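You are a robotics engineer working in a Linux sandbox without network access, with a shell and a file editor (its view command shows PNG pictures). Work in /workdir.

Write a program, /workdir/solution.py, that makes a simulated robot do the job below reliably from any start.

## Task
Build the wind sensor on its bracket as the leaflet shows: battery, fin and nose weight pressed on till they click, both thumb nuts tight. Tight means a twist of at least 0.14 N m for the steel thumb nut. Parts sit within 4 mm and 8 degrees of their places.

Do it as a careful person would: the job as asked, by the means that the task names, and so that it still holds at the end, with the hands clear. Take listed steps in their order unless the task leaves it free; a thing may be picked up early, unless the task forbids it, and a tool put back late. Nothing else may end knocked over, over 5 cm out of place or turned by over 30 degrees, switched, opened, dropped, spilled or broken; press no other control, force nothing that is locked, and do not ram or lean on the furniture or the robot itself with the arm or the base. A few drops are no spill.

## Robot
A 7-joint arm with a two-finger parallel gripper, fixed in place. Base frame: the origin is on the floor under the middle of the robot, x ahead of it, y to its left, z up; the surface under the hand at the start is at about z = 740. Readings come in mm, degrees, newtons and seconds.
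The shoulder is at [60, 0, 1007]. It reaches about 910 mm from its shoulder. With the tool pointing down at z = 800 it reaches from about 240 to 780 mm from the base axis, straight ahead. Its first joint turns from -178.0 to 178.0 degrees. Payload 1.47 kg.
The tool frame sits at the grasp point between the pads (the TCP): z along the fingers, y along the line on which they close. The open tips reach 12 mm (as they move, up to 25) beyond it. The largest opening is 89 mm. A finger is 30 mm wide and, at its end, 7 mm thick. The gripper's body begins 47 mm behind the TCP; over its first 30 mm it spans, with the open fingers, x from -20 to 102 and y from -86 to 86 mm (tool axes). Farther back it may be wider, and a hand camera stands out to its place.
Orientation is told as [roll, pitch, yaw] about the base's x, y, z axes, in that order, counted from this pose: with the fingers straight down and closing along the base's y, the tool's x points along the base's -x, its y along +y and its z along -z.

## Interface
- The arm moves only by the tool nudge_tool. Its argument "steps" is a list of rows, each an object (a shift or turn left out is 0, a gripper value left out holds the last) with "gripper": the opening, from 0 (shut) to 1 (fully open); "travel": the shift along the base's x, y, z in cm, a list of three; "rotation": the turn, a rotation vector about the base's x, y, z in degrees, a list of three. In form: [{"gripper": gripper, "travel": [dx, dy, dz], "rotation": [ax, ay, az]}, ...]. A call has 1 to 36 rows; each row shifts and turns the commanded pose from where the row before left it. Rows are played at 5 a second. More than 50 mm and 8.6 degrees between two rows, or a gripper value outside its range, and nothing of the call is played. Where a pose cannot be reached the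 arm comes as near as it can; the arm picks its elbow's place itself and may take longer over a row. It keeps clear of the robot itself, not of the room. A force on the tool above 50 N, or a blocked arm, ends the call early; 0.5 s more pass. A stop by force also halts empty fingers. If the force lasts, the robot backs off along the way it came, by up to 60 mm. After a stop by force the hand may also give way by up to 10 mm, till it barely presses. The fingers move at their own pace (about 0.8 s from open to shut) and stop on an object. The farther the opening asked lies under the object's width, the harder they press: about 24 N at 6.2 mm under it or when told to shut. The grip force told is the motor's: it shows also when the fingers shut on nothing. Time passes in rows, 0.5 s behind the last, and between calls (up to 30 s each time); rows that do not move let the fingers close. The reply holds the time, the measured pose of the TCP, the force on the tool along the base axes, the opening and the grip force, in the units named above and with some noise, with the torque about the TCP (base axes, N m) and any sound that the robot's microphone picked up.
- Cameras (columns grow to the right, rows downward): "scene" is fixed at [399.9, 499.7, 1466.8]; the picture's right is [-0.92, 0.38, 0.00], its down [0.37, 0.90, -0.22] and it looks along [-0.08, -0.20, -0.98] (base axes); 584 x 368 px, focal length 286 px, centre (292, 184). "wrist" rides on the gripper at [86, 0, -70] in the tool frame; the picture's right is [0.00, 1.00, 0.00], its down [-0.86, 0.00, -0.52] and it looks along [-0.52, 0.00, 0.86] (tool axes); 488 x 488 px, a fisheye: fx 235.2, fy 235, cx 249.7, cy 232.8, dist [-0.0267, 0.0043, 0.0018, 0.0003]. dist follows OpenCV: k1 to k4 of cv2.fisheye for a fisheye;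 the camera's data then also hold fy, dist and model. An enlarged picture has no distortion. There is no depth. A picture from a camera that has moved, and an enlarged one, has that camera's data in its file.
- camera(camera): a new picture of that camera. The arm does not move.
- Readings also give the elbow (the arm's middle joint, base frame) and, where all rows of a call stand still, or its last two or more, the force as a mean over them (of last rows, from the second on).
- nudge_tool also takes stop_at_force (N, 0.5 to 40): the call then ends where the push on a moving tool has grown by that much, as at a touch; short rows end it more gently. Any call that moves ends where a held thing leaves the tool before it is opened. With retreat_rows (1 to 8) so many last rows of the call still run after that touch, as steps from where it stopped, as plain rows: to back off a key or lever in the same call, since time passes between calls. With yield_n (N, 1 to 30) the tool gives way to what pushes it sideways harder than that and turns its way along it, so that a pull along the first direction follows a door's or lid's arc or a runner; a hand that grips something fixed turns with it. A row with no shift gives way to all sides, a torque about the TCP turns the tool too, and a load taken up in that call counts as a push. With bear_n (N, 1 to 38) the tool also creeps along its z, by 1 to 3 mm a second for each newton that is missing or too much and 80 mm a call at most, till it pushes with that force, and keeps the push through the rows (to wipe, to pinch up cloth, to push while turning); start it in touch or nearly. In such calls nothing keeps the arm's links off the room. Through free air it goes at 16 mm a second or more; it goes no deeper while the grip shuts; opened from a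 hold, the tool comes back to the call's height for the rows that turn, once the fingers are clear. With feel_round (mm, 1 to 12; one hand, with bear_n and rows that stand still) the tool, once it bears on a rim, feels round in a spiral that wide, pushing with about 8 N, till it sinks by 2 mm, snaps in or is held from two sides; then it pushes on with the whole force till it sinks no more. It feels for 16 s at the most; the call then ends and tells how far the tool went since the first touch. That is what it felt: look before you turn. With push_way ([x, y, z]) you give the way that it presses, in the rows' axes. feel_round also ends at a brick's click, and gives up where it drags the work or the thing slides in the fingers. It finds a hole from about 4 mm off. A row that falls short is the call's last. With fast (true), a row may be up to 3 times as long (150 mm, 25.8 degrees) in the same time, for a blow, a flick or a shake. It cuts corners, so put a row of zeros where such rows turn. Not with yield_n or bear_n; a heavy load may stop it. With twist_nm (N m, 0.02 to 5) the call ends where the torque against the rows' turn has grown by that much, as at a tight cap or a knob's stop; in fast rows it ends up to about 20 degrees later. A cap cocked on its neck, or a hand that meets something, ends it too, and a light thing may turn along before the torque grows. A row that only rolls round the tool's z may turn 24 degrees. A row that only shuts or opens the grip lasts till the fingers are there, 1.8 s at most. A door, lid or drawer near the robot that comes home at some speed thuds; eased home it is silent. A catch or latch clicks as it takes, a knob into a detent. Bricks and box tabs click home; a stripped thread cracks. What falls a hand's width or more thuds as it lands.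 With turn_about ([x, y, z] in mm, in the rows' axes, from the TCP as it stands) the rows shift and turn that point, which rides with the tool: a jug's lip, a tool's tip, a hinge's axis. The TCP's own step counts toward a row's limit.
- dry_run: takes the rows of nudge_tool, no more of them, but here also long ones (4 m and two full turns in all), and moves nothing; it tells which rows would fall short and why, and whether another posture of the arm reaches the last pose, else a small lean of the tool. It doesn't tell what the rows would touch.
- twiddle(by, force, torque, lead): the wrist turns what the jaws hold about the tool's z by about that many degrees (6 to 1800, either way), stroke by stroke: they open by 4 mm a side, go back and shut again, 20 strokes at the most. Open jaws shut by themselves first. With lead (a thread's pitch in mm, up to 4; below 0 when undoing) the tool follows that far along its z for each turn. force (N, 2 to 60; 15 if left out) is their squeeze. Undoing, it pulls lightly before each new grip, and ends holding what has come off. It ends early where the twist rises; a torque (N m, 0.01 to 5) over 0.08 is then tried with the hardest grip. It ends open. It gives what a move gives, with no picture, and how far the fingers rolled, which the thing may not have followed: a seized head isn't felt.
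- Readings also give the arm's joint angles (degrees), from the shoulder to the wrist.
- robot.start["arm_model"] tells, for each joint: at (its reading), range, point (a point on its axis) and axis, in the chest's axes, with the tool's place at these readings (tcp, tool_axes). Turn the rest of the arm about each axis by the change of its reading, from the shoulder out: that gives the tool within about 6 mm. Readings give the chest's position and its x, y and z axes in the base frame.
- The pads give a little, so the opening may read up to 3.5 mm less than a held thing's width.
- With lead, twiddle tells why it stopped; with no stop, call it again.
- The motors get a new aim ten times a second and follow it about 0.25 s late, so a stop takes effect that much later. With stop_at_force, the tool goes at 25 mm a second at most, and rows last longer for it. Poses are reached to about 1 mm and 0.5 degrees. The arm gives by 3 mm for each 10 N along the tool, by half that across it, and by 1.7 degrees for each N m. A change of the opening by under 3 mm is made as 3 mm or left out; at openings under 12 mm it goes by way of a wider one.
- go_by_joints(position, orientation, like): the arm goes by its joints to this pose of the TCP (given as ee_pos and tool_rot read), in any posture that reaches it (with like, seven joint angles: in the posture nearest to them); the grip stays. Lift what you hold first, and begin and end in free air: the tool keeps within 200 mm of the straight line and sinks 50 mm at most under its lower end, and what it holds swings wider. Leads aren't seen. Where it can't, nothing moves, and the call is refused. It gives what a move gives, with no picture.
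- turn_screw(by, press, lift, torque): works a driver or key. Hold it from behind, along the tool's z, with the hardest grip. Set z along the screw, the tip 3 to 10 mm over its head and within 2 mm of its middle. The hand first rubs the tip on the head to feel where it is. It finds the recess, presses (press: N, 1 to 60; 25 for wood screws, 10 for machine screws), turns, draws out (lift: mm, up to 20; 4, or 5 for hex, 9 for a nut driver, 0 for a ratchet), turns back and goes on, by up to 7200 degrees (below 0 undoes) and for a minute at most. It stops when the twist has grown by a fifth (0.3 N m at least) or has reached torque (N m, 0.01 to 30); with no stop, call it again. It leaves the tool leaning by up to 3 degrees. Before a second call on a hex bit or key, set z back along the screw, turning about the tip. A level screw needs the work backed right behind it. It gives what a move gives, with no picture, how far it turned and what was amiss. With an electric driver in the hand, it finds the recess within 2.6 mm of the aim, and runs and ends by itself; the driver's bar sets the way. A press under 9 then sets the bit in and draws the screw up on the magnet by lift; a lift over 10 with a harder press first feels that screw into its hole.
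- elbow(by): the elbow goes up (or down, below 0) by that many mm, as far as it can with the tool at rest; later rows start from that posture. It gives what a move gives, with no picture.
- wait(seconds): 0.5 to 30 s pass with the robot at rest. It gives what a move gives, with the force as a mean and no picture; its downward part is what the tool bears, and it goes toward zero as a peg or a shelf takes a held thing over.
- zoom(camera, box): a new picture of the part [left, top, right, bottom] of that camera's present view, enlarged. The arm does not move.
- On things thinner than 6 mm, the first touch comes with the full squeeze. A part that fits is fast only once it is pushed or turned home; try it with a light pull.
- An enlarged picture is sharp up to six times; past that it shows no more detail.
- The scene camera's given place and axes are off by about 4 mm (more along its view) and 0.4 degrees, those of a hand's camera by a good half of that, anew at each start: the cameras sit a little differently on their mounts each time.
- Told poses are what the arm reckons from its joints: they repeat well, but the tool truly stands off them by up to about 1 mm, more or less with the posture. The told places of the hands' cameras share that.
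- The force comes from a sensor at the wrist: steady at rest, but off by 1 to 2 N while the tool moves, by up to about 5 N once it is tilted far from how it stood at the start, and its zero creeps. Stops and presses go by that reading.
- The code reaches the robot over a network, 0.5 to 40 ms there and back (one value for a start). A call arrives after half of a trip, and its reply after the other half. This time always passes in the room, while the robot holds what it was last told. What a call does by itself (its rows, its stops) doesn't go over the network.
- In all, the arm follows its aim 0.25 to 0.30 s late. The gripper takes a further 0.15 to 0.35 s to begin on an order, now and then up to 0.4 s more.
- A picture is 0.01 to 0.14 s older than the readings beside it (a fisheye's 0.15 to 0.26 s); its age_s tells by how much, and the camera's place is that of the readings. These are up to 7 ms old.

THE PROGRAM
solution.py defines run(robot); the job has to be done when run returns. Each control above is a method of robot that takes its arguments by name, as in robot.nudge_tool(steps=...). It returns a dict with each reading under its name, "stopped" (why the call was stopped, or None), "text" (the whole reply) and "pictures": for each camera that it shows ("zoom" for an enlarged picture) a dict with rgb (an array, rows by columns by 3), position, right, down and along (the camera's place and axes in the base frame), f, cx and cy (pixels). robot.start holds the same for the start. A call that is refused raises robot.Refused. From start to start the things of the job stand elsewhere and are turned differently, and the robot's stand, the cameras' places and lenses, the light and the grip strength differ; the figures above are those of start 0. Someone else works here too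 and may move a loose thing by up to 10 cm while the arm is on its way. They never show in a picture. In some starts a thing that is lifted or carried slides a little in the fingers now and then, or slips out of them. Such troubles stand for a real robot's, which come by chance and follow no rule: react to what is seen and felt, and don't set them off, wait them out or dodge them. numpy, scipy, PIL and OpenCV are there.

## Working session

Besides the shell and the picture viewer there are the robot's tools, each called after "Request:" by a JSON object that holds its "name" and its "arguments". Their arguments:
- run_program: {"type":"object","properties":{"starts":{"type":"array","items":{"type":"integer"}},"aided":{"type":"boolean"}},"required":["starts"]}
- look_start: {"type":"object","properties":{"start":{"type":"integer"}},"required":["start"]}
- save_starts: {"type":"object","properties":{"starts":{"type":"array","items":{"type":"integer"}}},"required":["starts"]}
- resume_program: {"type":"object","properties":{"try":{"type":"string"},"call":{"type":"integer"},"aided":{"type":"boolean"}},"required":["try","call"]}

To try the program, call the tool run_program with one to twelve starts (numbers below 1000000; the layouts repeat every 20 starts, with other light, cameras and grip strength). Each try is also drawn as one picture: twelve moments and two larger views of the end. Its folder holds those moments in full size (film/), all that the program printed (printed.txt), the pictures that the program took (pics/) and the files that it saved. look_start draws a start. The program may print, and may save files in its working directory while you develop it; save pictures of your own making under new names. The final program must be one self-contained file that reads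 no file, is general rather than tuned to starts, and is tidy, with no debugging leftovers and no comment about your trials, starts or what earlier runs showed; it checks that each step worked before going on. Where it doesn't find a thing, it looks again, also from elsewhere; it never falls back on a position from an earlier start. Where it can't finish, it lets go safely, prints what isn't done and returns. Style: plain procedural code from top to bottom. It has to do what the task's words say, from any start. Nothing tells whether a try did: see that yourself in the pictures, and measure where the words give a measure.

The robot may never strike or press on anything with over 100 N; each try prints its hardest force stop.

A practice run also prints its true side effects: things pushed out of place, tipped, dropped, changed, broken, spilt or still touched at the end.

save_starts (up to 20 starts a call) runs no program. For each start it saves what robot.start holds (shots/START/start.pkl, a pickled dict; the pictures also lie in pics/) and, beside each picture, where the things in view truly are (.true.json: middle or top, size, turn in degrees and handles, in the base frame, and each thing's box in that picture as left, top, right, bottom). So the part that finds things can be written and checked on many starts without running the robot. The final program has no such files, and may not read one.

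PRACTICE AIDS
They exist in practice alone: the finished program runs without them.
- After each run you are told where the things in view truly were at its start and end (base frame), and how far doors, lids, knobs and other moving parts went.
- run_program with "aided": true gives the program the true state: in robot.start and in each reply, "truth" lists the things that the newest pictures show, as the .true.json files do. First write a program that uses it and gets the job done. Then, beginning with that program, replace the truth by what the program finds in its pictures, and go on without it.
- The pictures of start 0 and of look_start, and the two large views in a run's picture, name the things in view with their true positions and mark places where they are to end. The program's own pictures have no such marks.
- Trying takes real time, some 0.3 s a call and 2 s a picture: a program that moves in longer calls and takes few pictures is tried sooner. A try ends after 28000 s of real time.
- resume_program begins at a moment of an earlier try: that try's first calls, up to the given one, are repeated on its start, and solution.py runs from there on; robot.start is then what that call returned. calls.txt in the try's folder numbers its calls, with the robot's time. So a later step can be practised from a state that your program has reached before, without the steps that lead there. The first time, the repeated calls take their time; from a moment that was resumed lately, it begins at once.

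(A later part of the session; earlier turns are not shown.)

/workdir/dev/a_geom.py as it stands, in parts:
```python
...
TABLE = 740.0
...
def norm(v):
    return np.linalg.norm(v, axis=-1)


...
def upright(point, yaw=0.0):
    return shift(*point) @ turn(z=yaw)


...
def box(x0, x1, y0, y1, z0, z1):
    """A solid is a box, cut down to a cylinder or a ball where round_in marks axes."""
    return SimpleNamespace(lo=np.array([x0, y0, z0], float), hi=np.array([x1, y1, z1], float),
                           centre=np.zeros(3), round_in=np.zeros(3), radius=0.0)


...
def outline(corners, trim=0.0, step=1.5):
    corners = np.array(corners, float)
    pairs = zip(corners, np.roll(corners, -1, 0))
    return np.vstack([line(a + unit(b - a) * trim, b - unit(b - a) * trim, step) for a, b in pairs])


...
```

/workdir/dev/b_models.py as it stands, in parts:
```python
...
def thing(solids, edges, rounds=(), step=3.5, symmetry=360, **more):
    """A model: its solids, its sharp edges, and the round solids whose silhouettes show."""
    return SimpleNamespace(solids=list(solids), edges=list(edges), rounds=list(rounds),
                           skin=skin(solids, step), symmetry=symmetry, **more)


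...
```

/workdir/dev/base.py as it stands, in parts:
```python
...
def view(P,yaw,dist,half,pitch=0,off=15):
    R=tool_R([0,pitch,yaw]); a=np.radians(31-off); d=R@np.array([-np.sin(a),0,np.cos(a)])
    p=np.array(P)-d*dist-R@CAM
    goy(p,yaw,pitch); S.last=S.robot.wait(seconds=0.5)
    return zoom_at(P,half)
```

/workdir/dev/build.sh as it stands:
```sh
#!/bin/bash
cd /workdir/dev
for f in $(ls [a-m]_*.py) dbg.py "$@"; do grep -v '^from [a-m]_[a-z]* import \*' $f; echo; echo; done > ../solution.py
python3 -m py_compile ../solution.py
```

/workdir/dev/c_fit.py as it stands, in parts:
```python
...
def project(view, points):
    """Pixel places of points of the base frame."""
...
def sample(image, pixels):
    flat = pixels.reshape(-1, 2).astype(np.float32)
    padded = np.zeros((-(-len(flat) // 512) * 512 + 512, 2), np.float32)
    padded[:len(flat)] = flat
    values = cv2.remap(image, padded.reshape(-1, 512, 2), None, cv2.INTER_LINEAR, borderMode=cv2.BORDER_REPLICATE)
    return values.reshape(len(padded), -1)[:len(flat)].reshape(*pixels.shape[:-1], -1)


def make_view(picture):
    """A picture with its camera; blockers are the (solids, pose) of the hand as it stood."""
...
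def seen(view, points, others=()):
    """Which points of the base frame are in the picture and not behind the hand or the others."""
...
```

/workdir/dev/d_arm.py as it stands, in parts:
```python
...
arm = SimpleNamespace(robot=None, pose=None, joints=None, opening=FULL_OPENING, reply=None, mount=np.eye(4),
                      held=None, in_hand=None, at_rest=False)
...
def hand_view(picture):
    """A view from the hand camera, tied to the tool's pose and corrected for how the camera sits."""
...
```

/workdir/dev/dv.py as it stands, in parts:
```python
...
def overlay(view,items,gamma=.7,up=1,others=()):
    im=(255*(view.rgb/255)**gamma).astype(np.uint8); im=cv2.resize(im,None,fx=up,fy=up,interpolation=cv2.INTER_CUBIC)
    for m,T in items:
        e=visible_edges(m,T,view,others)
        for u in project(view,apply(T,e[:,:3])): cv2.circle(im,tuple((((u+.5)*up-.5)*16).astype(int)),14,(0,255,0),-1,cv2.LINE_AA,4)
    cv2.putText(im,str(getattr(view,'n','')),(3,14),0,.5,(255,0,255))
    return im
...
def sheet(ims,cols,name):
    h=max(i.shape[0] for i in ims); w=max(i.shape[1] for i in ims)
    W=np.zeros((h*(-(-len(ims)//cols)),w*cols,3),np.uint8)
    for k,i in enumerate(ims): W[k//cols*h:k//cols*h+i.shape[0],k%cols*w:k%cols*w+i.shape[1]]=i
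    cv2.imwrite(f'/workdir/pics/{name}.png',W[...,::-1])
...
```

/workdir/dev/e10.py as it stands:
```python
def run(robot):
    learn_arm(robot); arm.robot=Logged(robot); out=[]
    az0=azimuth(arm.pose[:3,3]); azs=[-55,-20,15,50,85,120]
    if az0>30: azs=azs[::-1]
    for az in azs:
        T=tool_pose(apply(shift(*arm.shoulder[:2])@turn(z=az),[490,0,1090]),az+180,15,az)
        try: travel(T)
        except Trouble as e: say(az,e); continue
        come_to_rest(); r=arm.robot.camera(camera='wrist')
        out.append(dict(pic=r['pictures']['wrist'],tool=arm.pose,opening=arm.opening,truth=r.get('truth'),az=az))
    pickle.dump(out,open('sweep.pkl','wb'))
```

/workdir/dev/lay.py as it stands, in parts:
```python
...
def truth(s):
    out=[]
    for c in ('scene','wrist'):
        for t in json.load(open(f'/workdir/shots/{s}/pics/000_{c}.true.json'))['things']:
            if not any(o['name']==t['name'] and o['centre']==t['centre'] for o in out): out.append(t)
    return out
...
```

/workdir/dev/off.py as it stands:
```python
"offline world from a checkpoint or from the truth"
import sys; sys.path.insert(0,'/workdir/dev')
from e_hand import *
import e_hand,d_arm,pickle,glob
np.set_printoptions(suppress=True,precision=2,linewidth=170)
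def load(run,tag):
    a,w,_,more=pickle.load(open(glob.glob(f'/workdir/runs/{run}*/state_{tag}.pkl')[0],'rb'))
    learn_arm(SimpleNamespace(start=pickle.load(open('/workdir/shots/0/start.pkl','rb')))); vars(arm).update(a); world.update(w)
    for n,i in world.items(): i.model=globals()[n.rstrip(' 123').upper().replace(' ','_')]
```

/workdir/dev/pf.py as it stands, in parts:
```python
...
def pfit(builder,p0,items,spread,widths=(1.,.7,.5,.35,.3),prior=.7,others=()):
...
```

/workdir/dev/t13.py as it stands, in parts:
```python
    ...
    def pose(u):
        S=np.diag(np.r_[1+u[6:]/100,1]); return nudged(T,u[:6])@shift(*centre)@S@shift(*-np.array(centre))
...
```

View /workdir/pics/m1.png

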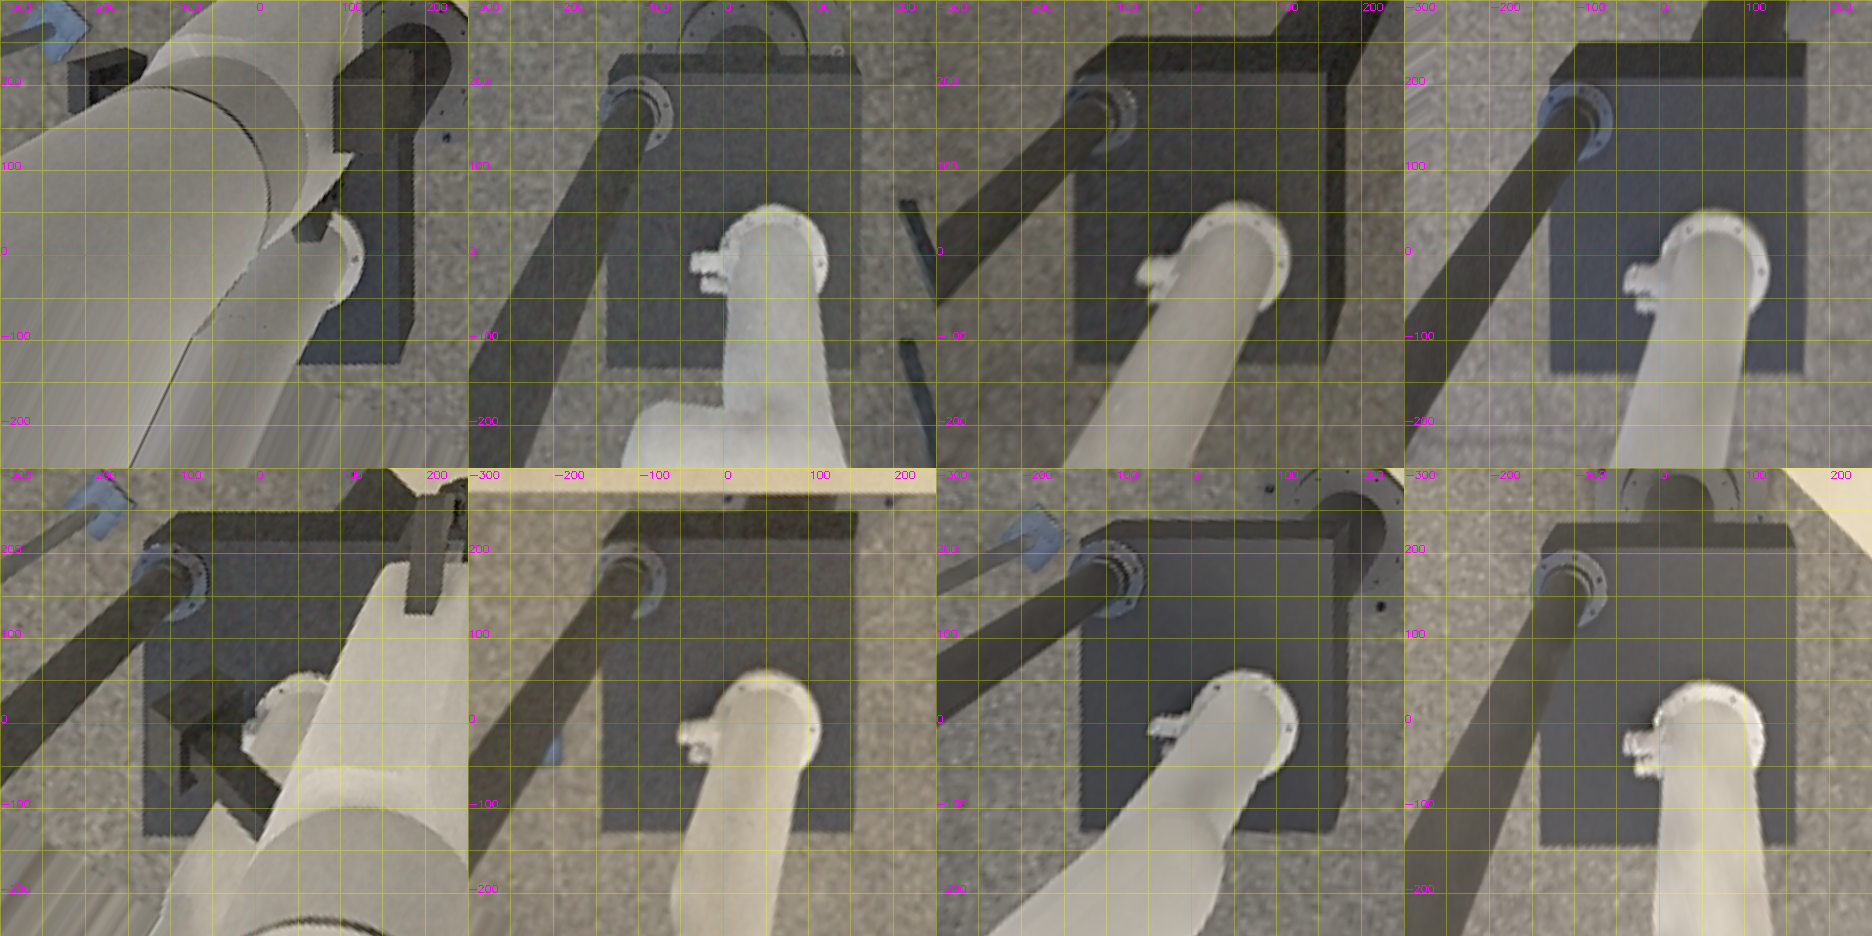

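```bash
cd /workdir
cd dev; sed -i 's/azs=\[-55,-20,15,50,85,120\]/azs=[-55,-20,15,50,85]/' e10.py; ./build.sh e10.py
```

```text
(no output)
```

Request:
{"name": "run_program", "arguments": {"starts": [12,13,14,15,16,17,18,19], "aided": true}}

```text
start 12: the program ran to its end; ended at 19 s after 15 calls; force stops 0; side effects: none; picture: runs/027_start12/film.png
truly, at the start (base frame, mm): bearing middle [537.0, 18.0, 751.0], turned -19.0 degrees; bearing middle [769.0, -137.0, 751.0], turned -159.0 degrees; rotor hub middle [687.0, -187.0, 754.0], turned 28.0 degrees; wind cup middle [688.0, 216.0, 748.0], turned -155.0 degrees; wind cup middle [578.0, 189.0, 748.0], turned -47.0 degrees; wind cup middle [659.0, -57.0, 748.0], turned -15.0 degrees; vane arm middle [700.0, -446.0, 754.0], turned 18.0 degrees; tail fin middle [567.0, -596.0, 787.0], turned -53.0 degrees; nose weight middle [506.0, -345.0, 751.0], turned -26.0 degrees; sensor battery middle [721.0, -264.0, 756.0], turned 51.0 degrees; steel thumb nut middle [554.0, -260.0, 748.0], turned 141.0 degrees; steel thumb nut middle [581.0, -135.0, 748.0], turned -153.0 degrees; cup stand middle [668.0, 55.0, 752.0], turned -101.0 degrees
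truly, at the end (base frame, mm): bearing middle [537.0, 18.0, 751.0], turned -19.0 degrees; bearing middle [769.0, -137.0, 751.0], turned -159.0 degrees; rotor hub middle [687.0, -187.0, 754.0], turned 28.0 degrees; wind cup middle [688.0, 216.0, 748.0], turned -155.0 degrees; wind cup middle [578.0, 189.0, 748.0], turned -47.0 degrees; wind cup middle [659.0, -57.0, 748.0], turned -15.0 degrees; vane arm middle [700.0, -446.0, 754.0], turned 18.0 degrees; tail fin middle [567.0, -596.0, 787.0], turned -53.0 degrees; nose weight middle [506.0, -345.0, 751.0], turned -26.0 degrees; sensor battery middle [721.0, -264.0, 756.0], turned 51.0 degrees; steel thumb nut middle [554.0, -260.0, 748.0], turned 141.0 degrees; steel thumb nut middle [581.0, -135.0, 748.0], turned -153.0 degrees

start 13: the program ran to its end; ended at 17 s after 15 calls; force stops 0; side effects: none; picture: runs/027_start13/film.png
truly, at the start (base frame, mm): bearing middle [602.0, 0.0, 751.0], turned 96.0 degrees; bearing middle [648.0, 368.0, 751.0], turned 15.0 degrees; rotor hub middle [363.0, 248.0, 754.0], turned 48.0 degrees; wind cup middle [556.0, 170.0, 748.0], turned -44.0 degrees; wind cup middle [351.0, 338.0, 748.0], turned 125.0 degrees; wind cup middle [694.0, 320.0, 748.0], turned -22.0 degrees; vane arm middle [797.0, -103.0, 754.0], turned 1.0 degrees; tail fin middle [916.0, 200.0, 787.0], turned -22.0 degrees; sensor battery middle [617.0, 451.0, 756.0], turned -87.0 degrees; steel thumb nut middle [249.0, 410.0, 748.0], turned 142.0 degrees; steel thumb nut middle [609.0, 340.0, 748.0], turned -135.0 degrees
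truly, at the end (base frame, mm): bearing middle [602.0, 0.0, 751.0], turned 96.0 degrees; bearing middle [648.0, 368.0, 751.0], turned 15.0 degrees; rotor hub middle [363.0, 248.0, 754.0], turned 48.0 degrees; wind cup middle [556.0, 170.0, 748.0], turned -44.0 degrees; wind cup middle [351.0, 338.0, 748.0], turned 125.0 degrees; wind cup middle [694.0, 320.0, 748.0], turned -22.0 degrees; vane arm middle [797.0, -103.0, 754.0], turned 1.0 degrees; tail fin middle [916.0, 200.0, 787.0], turned -22.0 degrees; nose weight middle [772.0, 97.0, 751.0], turned -75.0 degrees; sensor battery middle [617.0, 451.0, 756.0], turned -87.0 degrees; steel thumb nut middle [249.0, 410.0, 748.0], turned 142.0 degrees; steel thumb nut middle [609.0, 340.0, 748.0], turned -135.0 degrees; cup stand middle [395.0, 465.0, 752.0], turned -45.0 degrees

start 14: the program ran to its end; ended at 16 s after 15 calls; force stops 0; side effects: none; picture: runs/027_start14/film.png
truly, at the start (base frame, mm): bearing middle [272.0, 396.0, 751.0], turned 97.0 degrees; bearing middle [281.0, 474.0, 751.0], turned -172.0 degrees; rotor hub middle [623.0, 529.0, 754.0], turned 64.0 degrees; wind cup middle [384.0, 428.0, 748.0], turned 178.0 degrees; wind cup middle [326.0, 806.0, 748.0], turned 105.0 degrees; wind cup middle [516.0, 512.0, 748.0], turned -162.0 degrees; vane arm middle [488.0, 227.0, 754.0], turned -47.0 degrees; tail fin middle [883.0, 310.0, 787.0], turned -51.0 degrees; nose weight middle [681.0, 411.0, 751.0], turned 103.0 degrees; sensor battery middle [621.0, 90.0, 756.0], turned -63.0 degrees; steel thumb nut middle [641.0, 171.0, 748.0], turned 0.0 degrees; steel thumb nut middle [267.0, 538.0, 748.0], turned 144.0 degrees
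truly, at the end (base frame, mm): bearing middle [272.0, 396.0, 751.0], turned 97.0 degrees; bearing middle [281.0, 474.0, 751.0], turned -172.0 degrees; rotor hub middle [623.0, 529.0, 754.0], turned 64.0 degrees; wind cup middle [384.0, 428.0, 748.0], turned 178.0 degrees; wind cup middle [326.0, 806.0, 748.0], turned 105.0 degrees; wind cup middle [516.0, 512.0, 748.0], turned -162.0 degrees; vane arm middle [488.0, 227.0, 754.0], turned -47.0 degrees; tail fin middle [883.0, 310.0, 787.0], turned -51.0 degrees; nose weight middle [681.0, 411.0, 751.0], turned 103.0 degrees; sensor battery middle [621.0, 90.0, 756.0], turned -63.0 degrees; steel thumb nut middle [641.0, 171.0, 748.0], turned 0.0 degrees; steel thumb nut middle [267.0, 538.0, 748.0], turned 144.0 degrees; cup stand middle [324.0, 607.0, 752.0], turned -45.0 degrees

start 15: the program ran to its end; ended at 17 s after 15 calls; force stops 0; side effects: none; picture: runs/027_start15/film.png
truly, at the start (base frame, mm): bearing middle [405.0, 319.0, 751.0], turned 65.0 degrees; bearing middle [662.0, 331.0, 751.0], turned 165.0 degrees; rotor hub middle [455.0, 189.0, 754.0], turned 53.0 degrees; wind cup middle [299.0, 473.0, 748.0], turned -24.0 degrees; wind cup middle [489.0, 519.0, 748.0], turned 39.0 degrees; wind cup middle [459.0, 568.0, 750.0], turned 39.0 degrees; vane arm middle [655.0, 100.0, 754.0], turned -149.0 degrees; tail fin middle [873.0, 87.0, 787.0], turned -31.0 degrees; nose weight middle [707.0, 228.0, 751.0], turned 63.0 degrees; sensor battery middle [649.0, -56.0, 756.0], turned -75.0 degrees; steel thumb nut middle [538.0, 166.0, 748.0], turned -51.0 degrees; steel thumb nut middle [699.0, 11.0, 748.0], turned -8.0 degrees
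truly, at the end (base frame, mm): bearing middle [405.0, 319.0, 751.0], turned 65.0 degrees; bearing middle [662.0, 331.0, 751.0], turned 165.0 degrees; rotor hub middle [455.0, 189.0, 754.0], turned 53.0 degrees; wind cup middle [299.0, 473.0, 748.0], turned -24.0 degrees; wind cup middle [489.0, 519.0, 748.0], turned 39.0 degrees; wind cup middle [459.0, 568.0, 750.0], turned 39.0 degrees; vane arm middle [655.0, 100.0, 754.0], turned -149.0 degrees; tail fin middle [873.0, 87.0, 787.0], turned -31.0 degrees; nose weight middle [707.0, 228.0, 751.0], turned 63.0 degrees; sensor battery middle [649.0, -56.0, 756.0], turned -75.0 degrees; steel thumb nut middle [538.0, 166.0, 748.0], turned -51.0 degrees; steel thumb nut middle [699.0, 11.0, 748.0], turned -8.0 degrees; cup stand middle [385.0, 579.0, 752.0], turned -68.0 degrees

start 16: the program ran to its end; ended at 15 s after 15 calls; force stops 0; side effects: none; picture: runs/027_start16/film.png
truly, at the start (base frame, mm): bearing middle [157.0, 352.0, 751.0], turned 57.0 degrees; bearing middle [41.0, 474.0, 751.0], turned -90.0 degrees; rotor hub middle [462.0, 182.0, 754.0], turned -161.0 degrees; wind cup middle [330.0, 492.0, 748.0], turned 85.0 degrees; wind cup middle [207.0, 455.0, 748.0], turned -103.0 degrees; wind cup middle [415.0, 595.0, 748.0], turned 16.0 degrees; vane arm middle [595.0, 25.0, 754.0], turned -43.0 degrees; tail fin middle [616.0, 179.0, 787.0], turned -71.0 degrees; nose weight middle [574.0, 370.0, 751.0], turned -104.0 degrees; sensor battery middle [449.0, 447.0, 756.0], turned 51.0 degrees; steel thumb nut middle [404.0, 321.0, 748.0], turned -85.0 degrees; steel thumb nut middle [266.0, 401.0, 748.0], turned -142.0 degrees; fin stand middle [615.0, 184.0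, 748.0], turned -71.0 degrees
truly, at the end (base frame, mm): bearing middle [157.0, 352.0, 751.0], turned 57.0 degrees; bearing middle [41.0, 474.0, 751.0], turned -90.0 degrees; rotor hub middle [462.0, 182.0, 754.0], turned -161.0 degrees; wind cup middle [330.0, 492.0, 748.0], turned 85.0 degrees; wind cup middle [207.0, 455.0, 748.0], turned -103.0 degrees; wind cup middle [415.0, 595.0, 748.0], turned 16.0 degrees; vane arm middle [595.0, 25.0, 754.0], turned -43.0 degrees; tail fin middle [616.0, 179.0, 787.0], turned -71.0 degrees; nose weight middle [574.0, 370.0, 751.0], turned -104.0 degrees; sensor battery middle [449.0, 447.0, 756.0], turned 51.0 degrees; steel thumb nut middle [404.0, 321.0, 748.0], turned -85.0 degrees; steel thumb nut middle [266.0, 401.0, 748.0], turned -142.0 degrees; cup stand middle [218.0, 571.0, 752.0], turned -45.0 degrees

start 17: the program ran to its end; ended at 17 s after 15 calls; force stops 0; side effects: none; picture: runs/027_start17/film.png
truly, at the start (base frame, mm): bearing middle [488.0, 41.0, 751.0], turned -106.0 degrees; bearing middle [612.0, 94.0, 751.0], turned 23.0 degrees; rotor hub middle [573.0, 454.0, 754.0], turned 166.0 degrees; wind cup middle [370.0, 282.0, 748.0], turned -38.0 degrees; wind cup middle [306.0, 544.0, 748.0], turned -145.0 degrees; wind cup middle [486.0, 232.0, 748.0], turned -79.0 degrees; vane arm middle [721.0, -29.0, 754.0], turned -19.0 degrees; nose weight middle [809.0, 87.0, 751.0], turned -125.0 degrees; sensor battery middle [710.0, 264.0, 756.0], turned -73.0 degrees; steel thumb nut middle [715.0, 161.0, 748.0], turned -69.0 degrees; steel thumb nut middle [606.0, 352.0, 748.0], turned -65.0 degrees; cup stand middle [395.0, 395.0, 752.0], turned -45.0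 degrees
truly, at the end (base frame, mm): bearing middle [488.0, 41.0, 751.0], turned -106.0 degrees; bearing middle [612.0, 94.0, 751.0], turned 23.0 degrees; rotor hub middle [573.0, 454.0, 754.0], turned 166.0 degrees; wind cup middle [370.0, 282.0, 748.0], turned -38.0 degrees; wind cup middle [306.0, 544.0, 748.0], turned -145.0 degrees; wind cup middle [486.0, 232.0, 748.0], turned -79.0 degrees; vane arm middle [721.0, -29.0, 754.0], turned -19.0 degrees; tail fin middle [928.0, -55.0, 787.0], turned -44.0 degrees; nose weight middle [809.0, 87.0, 751.0], turned -125.0 degrees; sensor battery middle [710.0, 264.0, 756.0], turned -73.0 degrees; steel thumb nut middle [715.0, 161.0, 748.0], turned -69.0 degrees; steel thumb nut middle [606.0, 352.0, 748.0], turned -65.0 degrees

start 18: the program ran to its end; ended at 17 s after 15 calls; force stops 0; side effects: none; picture: runs/027_start18/film.png
truly, at the start (base frame, mm): bearing middle [501.0, -208.0, 751.0], turned -155.0 degrees; rotor hub middle [686.0, -8.0, 754.0], turned 165.0 degrees; wind cup middle [408.0, -171.0, 748.0], turned 44.0 degrees; wind cup middle [430.0, 233.0, 750.0], turned 76.0 degrees; wind cup middle [492.0, -107.0, 748.0], turned 127.0 degrees; vane arm middle [598.0, -394.0, 754.0], turned -7.0 degrees; tail fin middle [678.0, -558.0, 787.0], turned -96.0 degrees; nose weight middle [526.0, -338.0, 751.0], turned 18.0 degrees; sensor battery middle [527.0, -522.0, 756.0], turned 136.0 degrees; steel thumb nut middle [462.0, -385.0, 748.0], turned 107.0 degrees; steel thumb nut middle [385.0, -90.0, 748.0], turned -115.0 degrees
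truly, at the end (base frame, mm): bearing middle [501.0, -208.0, 751.0], turned -155.0 degrees; rotor hub middle [686.0, -8.0, 754.0], turned 165.0 degrees; wind cup middle [408.0, -171.0, 748.0], turned 44.0 degrees; wind cup middle [430.0, 233.0, 750.0], turned 76.0 degrees; wind cup middle [492.0, -107.0, 748.0], turned 127.0 degrees; vane arm middle [598.0, -394.0, 754.0], turned -7.0 degrees; tail fin middle [678.0, -558.0, 787.0], turned -96.0 degrees; nose weight middle [526.0, -338.0, 751.0], turned 18.0 degrees; sensor battery middle [527.0, -522.0, 756.0], turned 136.0 degrees; steel thumb nut middle [462.0, -385.0, 748.0], turned 107.0 degrees; steel thumb nut middle [385.0, -90.0, 748.0], turned -115.0 degrees

start 19: the program ran to its end; ended at 16 s after 15 calls; force stops 0; side effects: none; picture: runs/027_start19/film.png
truly, at the start (base frame, mm): bearing middle [495.0, -339.0, 751.0], turned 86.0 degrees; bearing middle [350.0, -371.0, 751.0], turned -48.0 degrees; rotor hub middle [411.0, -56.0, 754.0], turned -108.0 degrees; wind cup middle [543.0, -92.0, 748.0], turned -53.0 degrees; wind cup middle [664.0, -254.0, 748.0], turned -109.0 degrees; wind cup middle [375.0, 29.0, 748.0], turned 103.0 degrees; vane arm middle [361.0, -612.0, 754.0], turned 90.0 degrees; tail fin middle [475.0, -544.0, 787.0], turned -121.0 degrees; nose weight middle [563.0, -407.0, 751.0], turned -23.0 degrees; sensor battery middle [323.0, -478.0, 756.0], turned -88.0 degrees; steel thumb nut middle [328.0, 75.0, 748.0], turned -133.0 degrees; steel thumb nut middle [393.0, -287.0, 748.0], turned -5.0 degrees; cup stand middle [508.0, 50.0, 752.0], turned -90.0 degrees
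truly, at the end (base frame, mm): bearing middle [495.0, -339.0, 751.0], turned 86.0 degrees; bearing middle [350.0, -371.0, 751.0], turned -48.0 degrees; rotor hub middle [411.0, -56.0, 754.0], turned -108.0 degrees; wind cup middle [543.0, -92.0, 748.0], turned -53.0 degrees; wind cup middle [664.0, -254.0, 748.0], turned -109.0 degrees; wind cup middle [375.0, 29.0, 748.0], turned 103.0 degrees; vane arm middle [361.0, -612.0, 754.0], turned 90.0 degrees; tail fin middle [475.0, -544.0, 787.0], turned -121.0 degrees; nose weight middle [563.0, -407.0, 751.0], turned -23.0 degrees; sensor battery middle [323.0, -478.0, 756.0], turned -88.0 degrees; steel thumb nut middle [328.0, 75.0, 748.0], turned -133.0 degrees; steel thumb nut middle [393.0, -287.0, 748.0], turned -5.0 degrees
```

```bash
cd /workdir/dev; cat >> off.py <<'E'
import dv
from dv import sheet,overlay
def sweep(s):
    f=glob.glob(f'/workdir/runs/02[67]_start{s}/sweep.pkl')[0]; out=[]
    for r in pickle.load(open(f,'rb')):
        arm.pose=r['tool']; arm.opening=r['opening']; arm.mount=np.eye(4); v=hand_view(r['pic']); v.truth=r['truth']; v.az=r['az']; out.append(v)
    return out
def truths(s):
    out=[]
    import lay
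    for t in lay.truth(s)+[t for v in sweep(s) for t in v.truth]:
        if not any(o['name']==t['name'] and norm(np.array(o['centre'])-t['centre'])<5 for o in out): out.append(t)
    return out
E
cat > t19.py <<'E'
from off import *
ims=[]
for s,k in ((0,1),(4,2),(12,1),(11,0),(9,2),(16,3),(1,2),(15,2)):
    v=sweep(s)[k]; c=v.pose[:3,3]
    X,Y=np.meshgrid(np.arange(-480,480,2.),np.arange(480,-480,-2.)); P=np.stack([X+c[0],Y+c[1],0*X+748],-1)
    im=sample(v.rgb,project(v,P)); ok=seen(v,P.reshape(-1,3)).reshape(X.shape); im[~ok]*=.5
    ims.append(im.astype(np.uint8))
sheet(ims,4,'m1')
E
python3 t19.py
```

```text
(no output)
```

View /workdir/pics/m1.png

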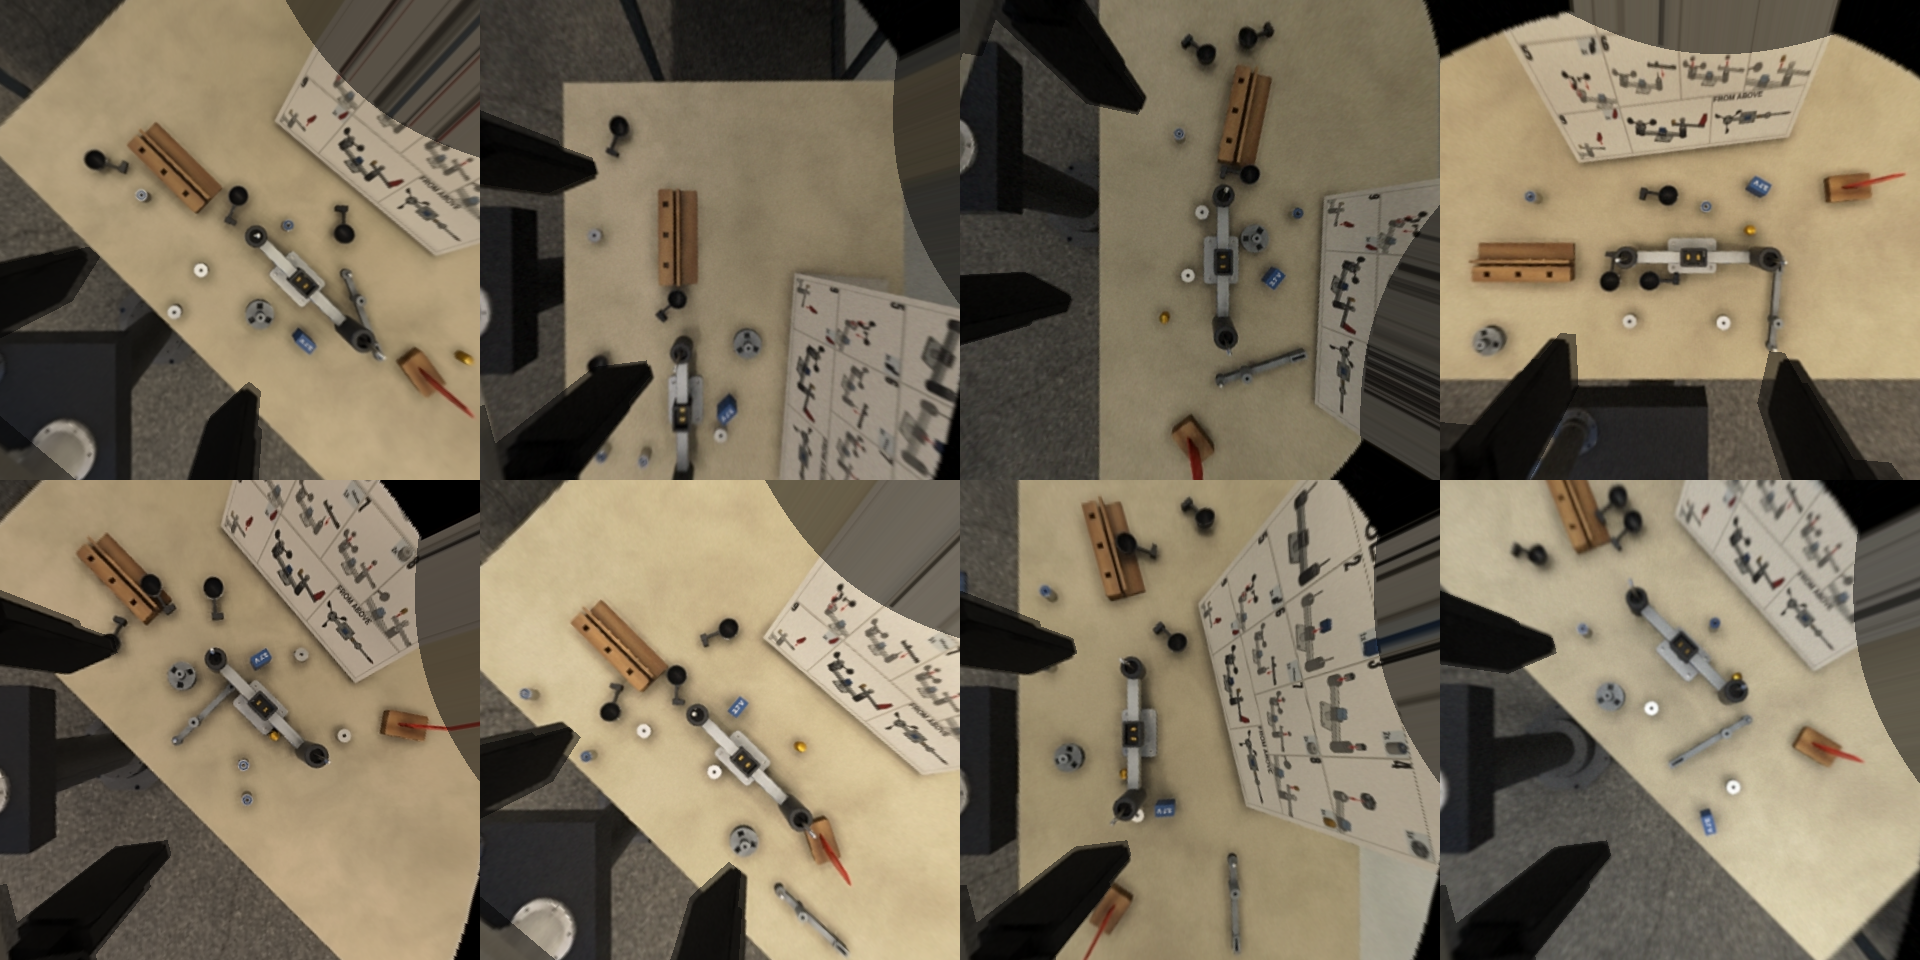

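```bash
cd /workdir/dev; cat > f_find.py <<'E'
from e_hand import *
# ---------------------------------------------------------------- finding things

def table_grid(low, high, cell):
    x, y = np.meshgrid(np.arange(low[0], high[0], cell), np.arange(low[1], high[1], cell))
    return np.stack([x, y, 0 * x + TABLE], -1)


def largest_part(mask):
    labels, count = ndimage.label(mask)
    return labels == np.bincount(labels.ravel(), minlength=2)[1:].argmax() + 1


def table_map(view, cell=2.0):
    """Lays a wide view flat on the table: its points, where the top is bare, and where something lies on it."""
    eye = view.pose[:3, 3]
    grid = table_grid(eye - 480, eye + 480, cell)
    pixels = project(view, grid)
    tone = np.log(cv2.GaussianBlur(sample(view.rgb, pixels), (0, 0), 0.7) + 8)
    shown = ndimage.binary_erosion(seen(view, grid.reshape(-1, 3)).reshape(grid.shape[:2])
                                   & (norm(pixels - view.middle) < 1.1 * view.f), iterations=3)
    light, hue = tone.mean(-1), -np.diff(tone, axis=-1)
    smooth = ndimage.maximum_filter(light, 7) - ndimage.minimum_filter(light, 7) < 0.16
    plain = largest_part(shown & smooth & (hue.sum(-1) > 0.15) & (light > np.percentile(light, 90) - 0.6))
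    if plain.sum() * cell ** 2 < 30000:
        return None
    like = (norm(hue - np.median(hue[plain], 0)) < 0.085) & (abs(light - np.median(light[plain]) + 0.1) < 0.42)
    bare = largest_part(ndimage.binary_opening(shown & like))
    top = cv2.fillConvexPoly(np.zeros(bare.shape, np.uint8), cv2.convexHull(cv2.findNonZero(bare.astype(np.uint8))), 1)
    clutter = ndimage.binary_erosion(top, iterations=3) & shown & ~like
    return SimpleNamespace(grid=grid, bare=bare, clutter=ndimage.binary_opening(clutter), cell=cell, shown=shown)
E
cat > t19.py <<'E'
from off import *
from f_find import *
ims=[]
for s in range(20):
  for v in sweep(s):
    m=table_map(v)
    if m is None: print(s,v.az,'none',end='; '); continue
    lab,n=ndimage.label(m.clutter)
    for t in truths(s):
        c=np.array(t['centre'])
        if t['name']=='wind cup': c[:2]+=18*np.array([np.cos(np.radians(t['yaw'])),np.sin(np.radians(t['yaw']))])
        e=v.pose[:3,3]; p=e+(c-e)*(e[2]-740)/(e[2]-c[2]); d=norm(m.grid-p); 
        if norm((c-e)[:2])<400 and m.shown[d<16].all() and m.clutter[d<14].sum()<30: print('\nMISS',s,v.az,t['name'],m.clutter[d<14].sum(),norm((c-e)[:2]))
    if (s*3+v.az//35)%5==0:
        im=sample(v.rgb,project(v,m.grid)); im[m.clutter]=im[m.clutter]*.6+[100,0,100]; im[m.bare]*=[.8,1,.8]; ims.append(cv2.resize(im[::-1].clip(0,255).astype(np.uint8),(380,380),interpolation=cv2.INTER_AREA))
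sheet(ims[:20],5,'m1')
E
python3 t19.py
```

```text
MISS 1 50 leaflet 0 389.1147842575627

MISS 4 15 leaflet 0 363.11356364814395
10 -55 none; 
```

View /workdir/pics/m1.png

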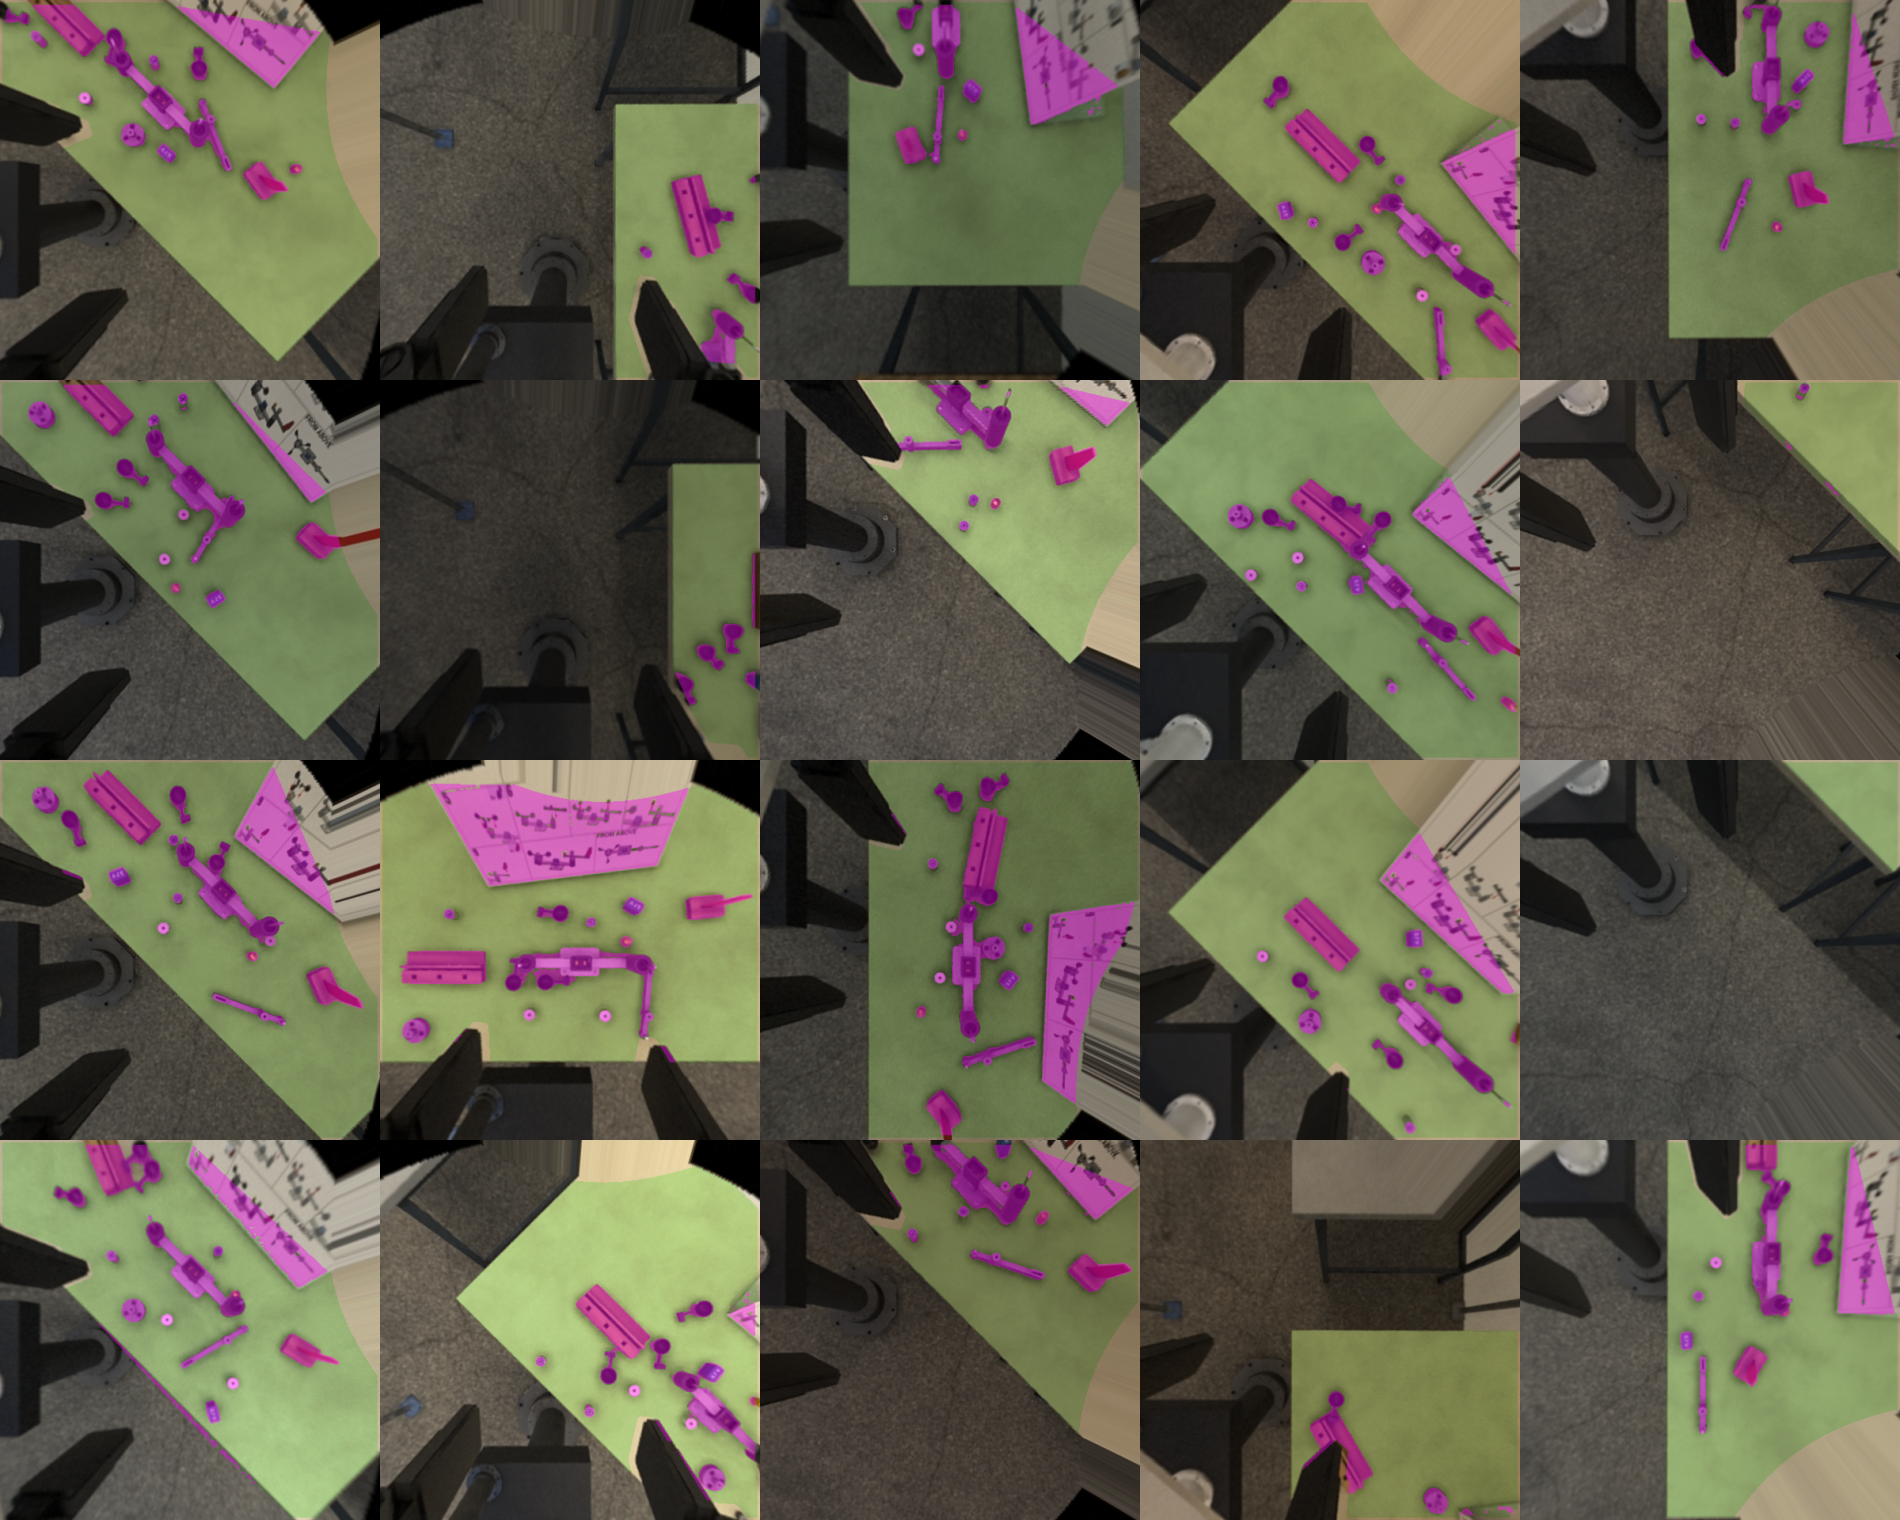

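```bash
cd /workdir/dev; cat > t20.py <<'E'
from off import *
from pf import pfit
def B(p):
    c=[(-p.w,p.y0,p.z0),(p.w,p.y0,p.z0),(p.w,p.y1,p.z1),(-p.w,p.y1,p.z1)]
    return thing([box(-1,1,90,91,0,1)],[outline(c,8,8.)])
items=[]
for s in (0,1,4,6,7,8,11,12,14,15,16,18,19):
    t=[t for t in truths(s) if t['name']=='leaflet']
    if not t: continue
    T=upright(t[0]['centre'][:2]+[740],t[0]['yaw'])
    d=pickle.load(open(f'/workdir/shots/{s}/start.pkl','rb')); v=make_view(d['pictures']['scene']); items.append((T,v))
    vs=sweep(s); v=min(vs,key=lambda v:norm(v.pose[:2,3]-T[:2,3])); items.append((T,v))
m,P=pfit(B,dict(w=210,y0=-95,z0=4,y1=38,z1=264),items,[2,2,2,.2,.2,.5],widths=(10,8,6,4,3,2,1.5),prior=5)
sheet([overlay(v,[(m,T)],gamma=.7) for T,(_,v) in list(zip(P,items))[:12]],4,'m1')
E
python3 t20.py
```

```text
sup 0.51 w=210.43, y0=-96.54, z0=4.24, y1=49.55, z1=259.04
```

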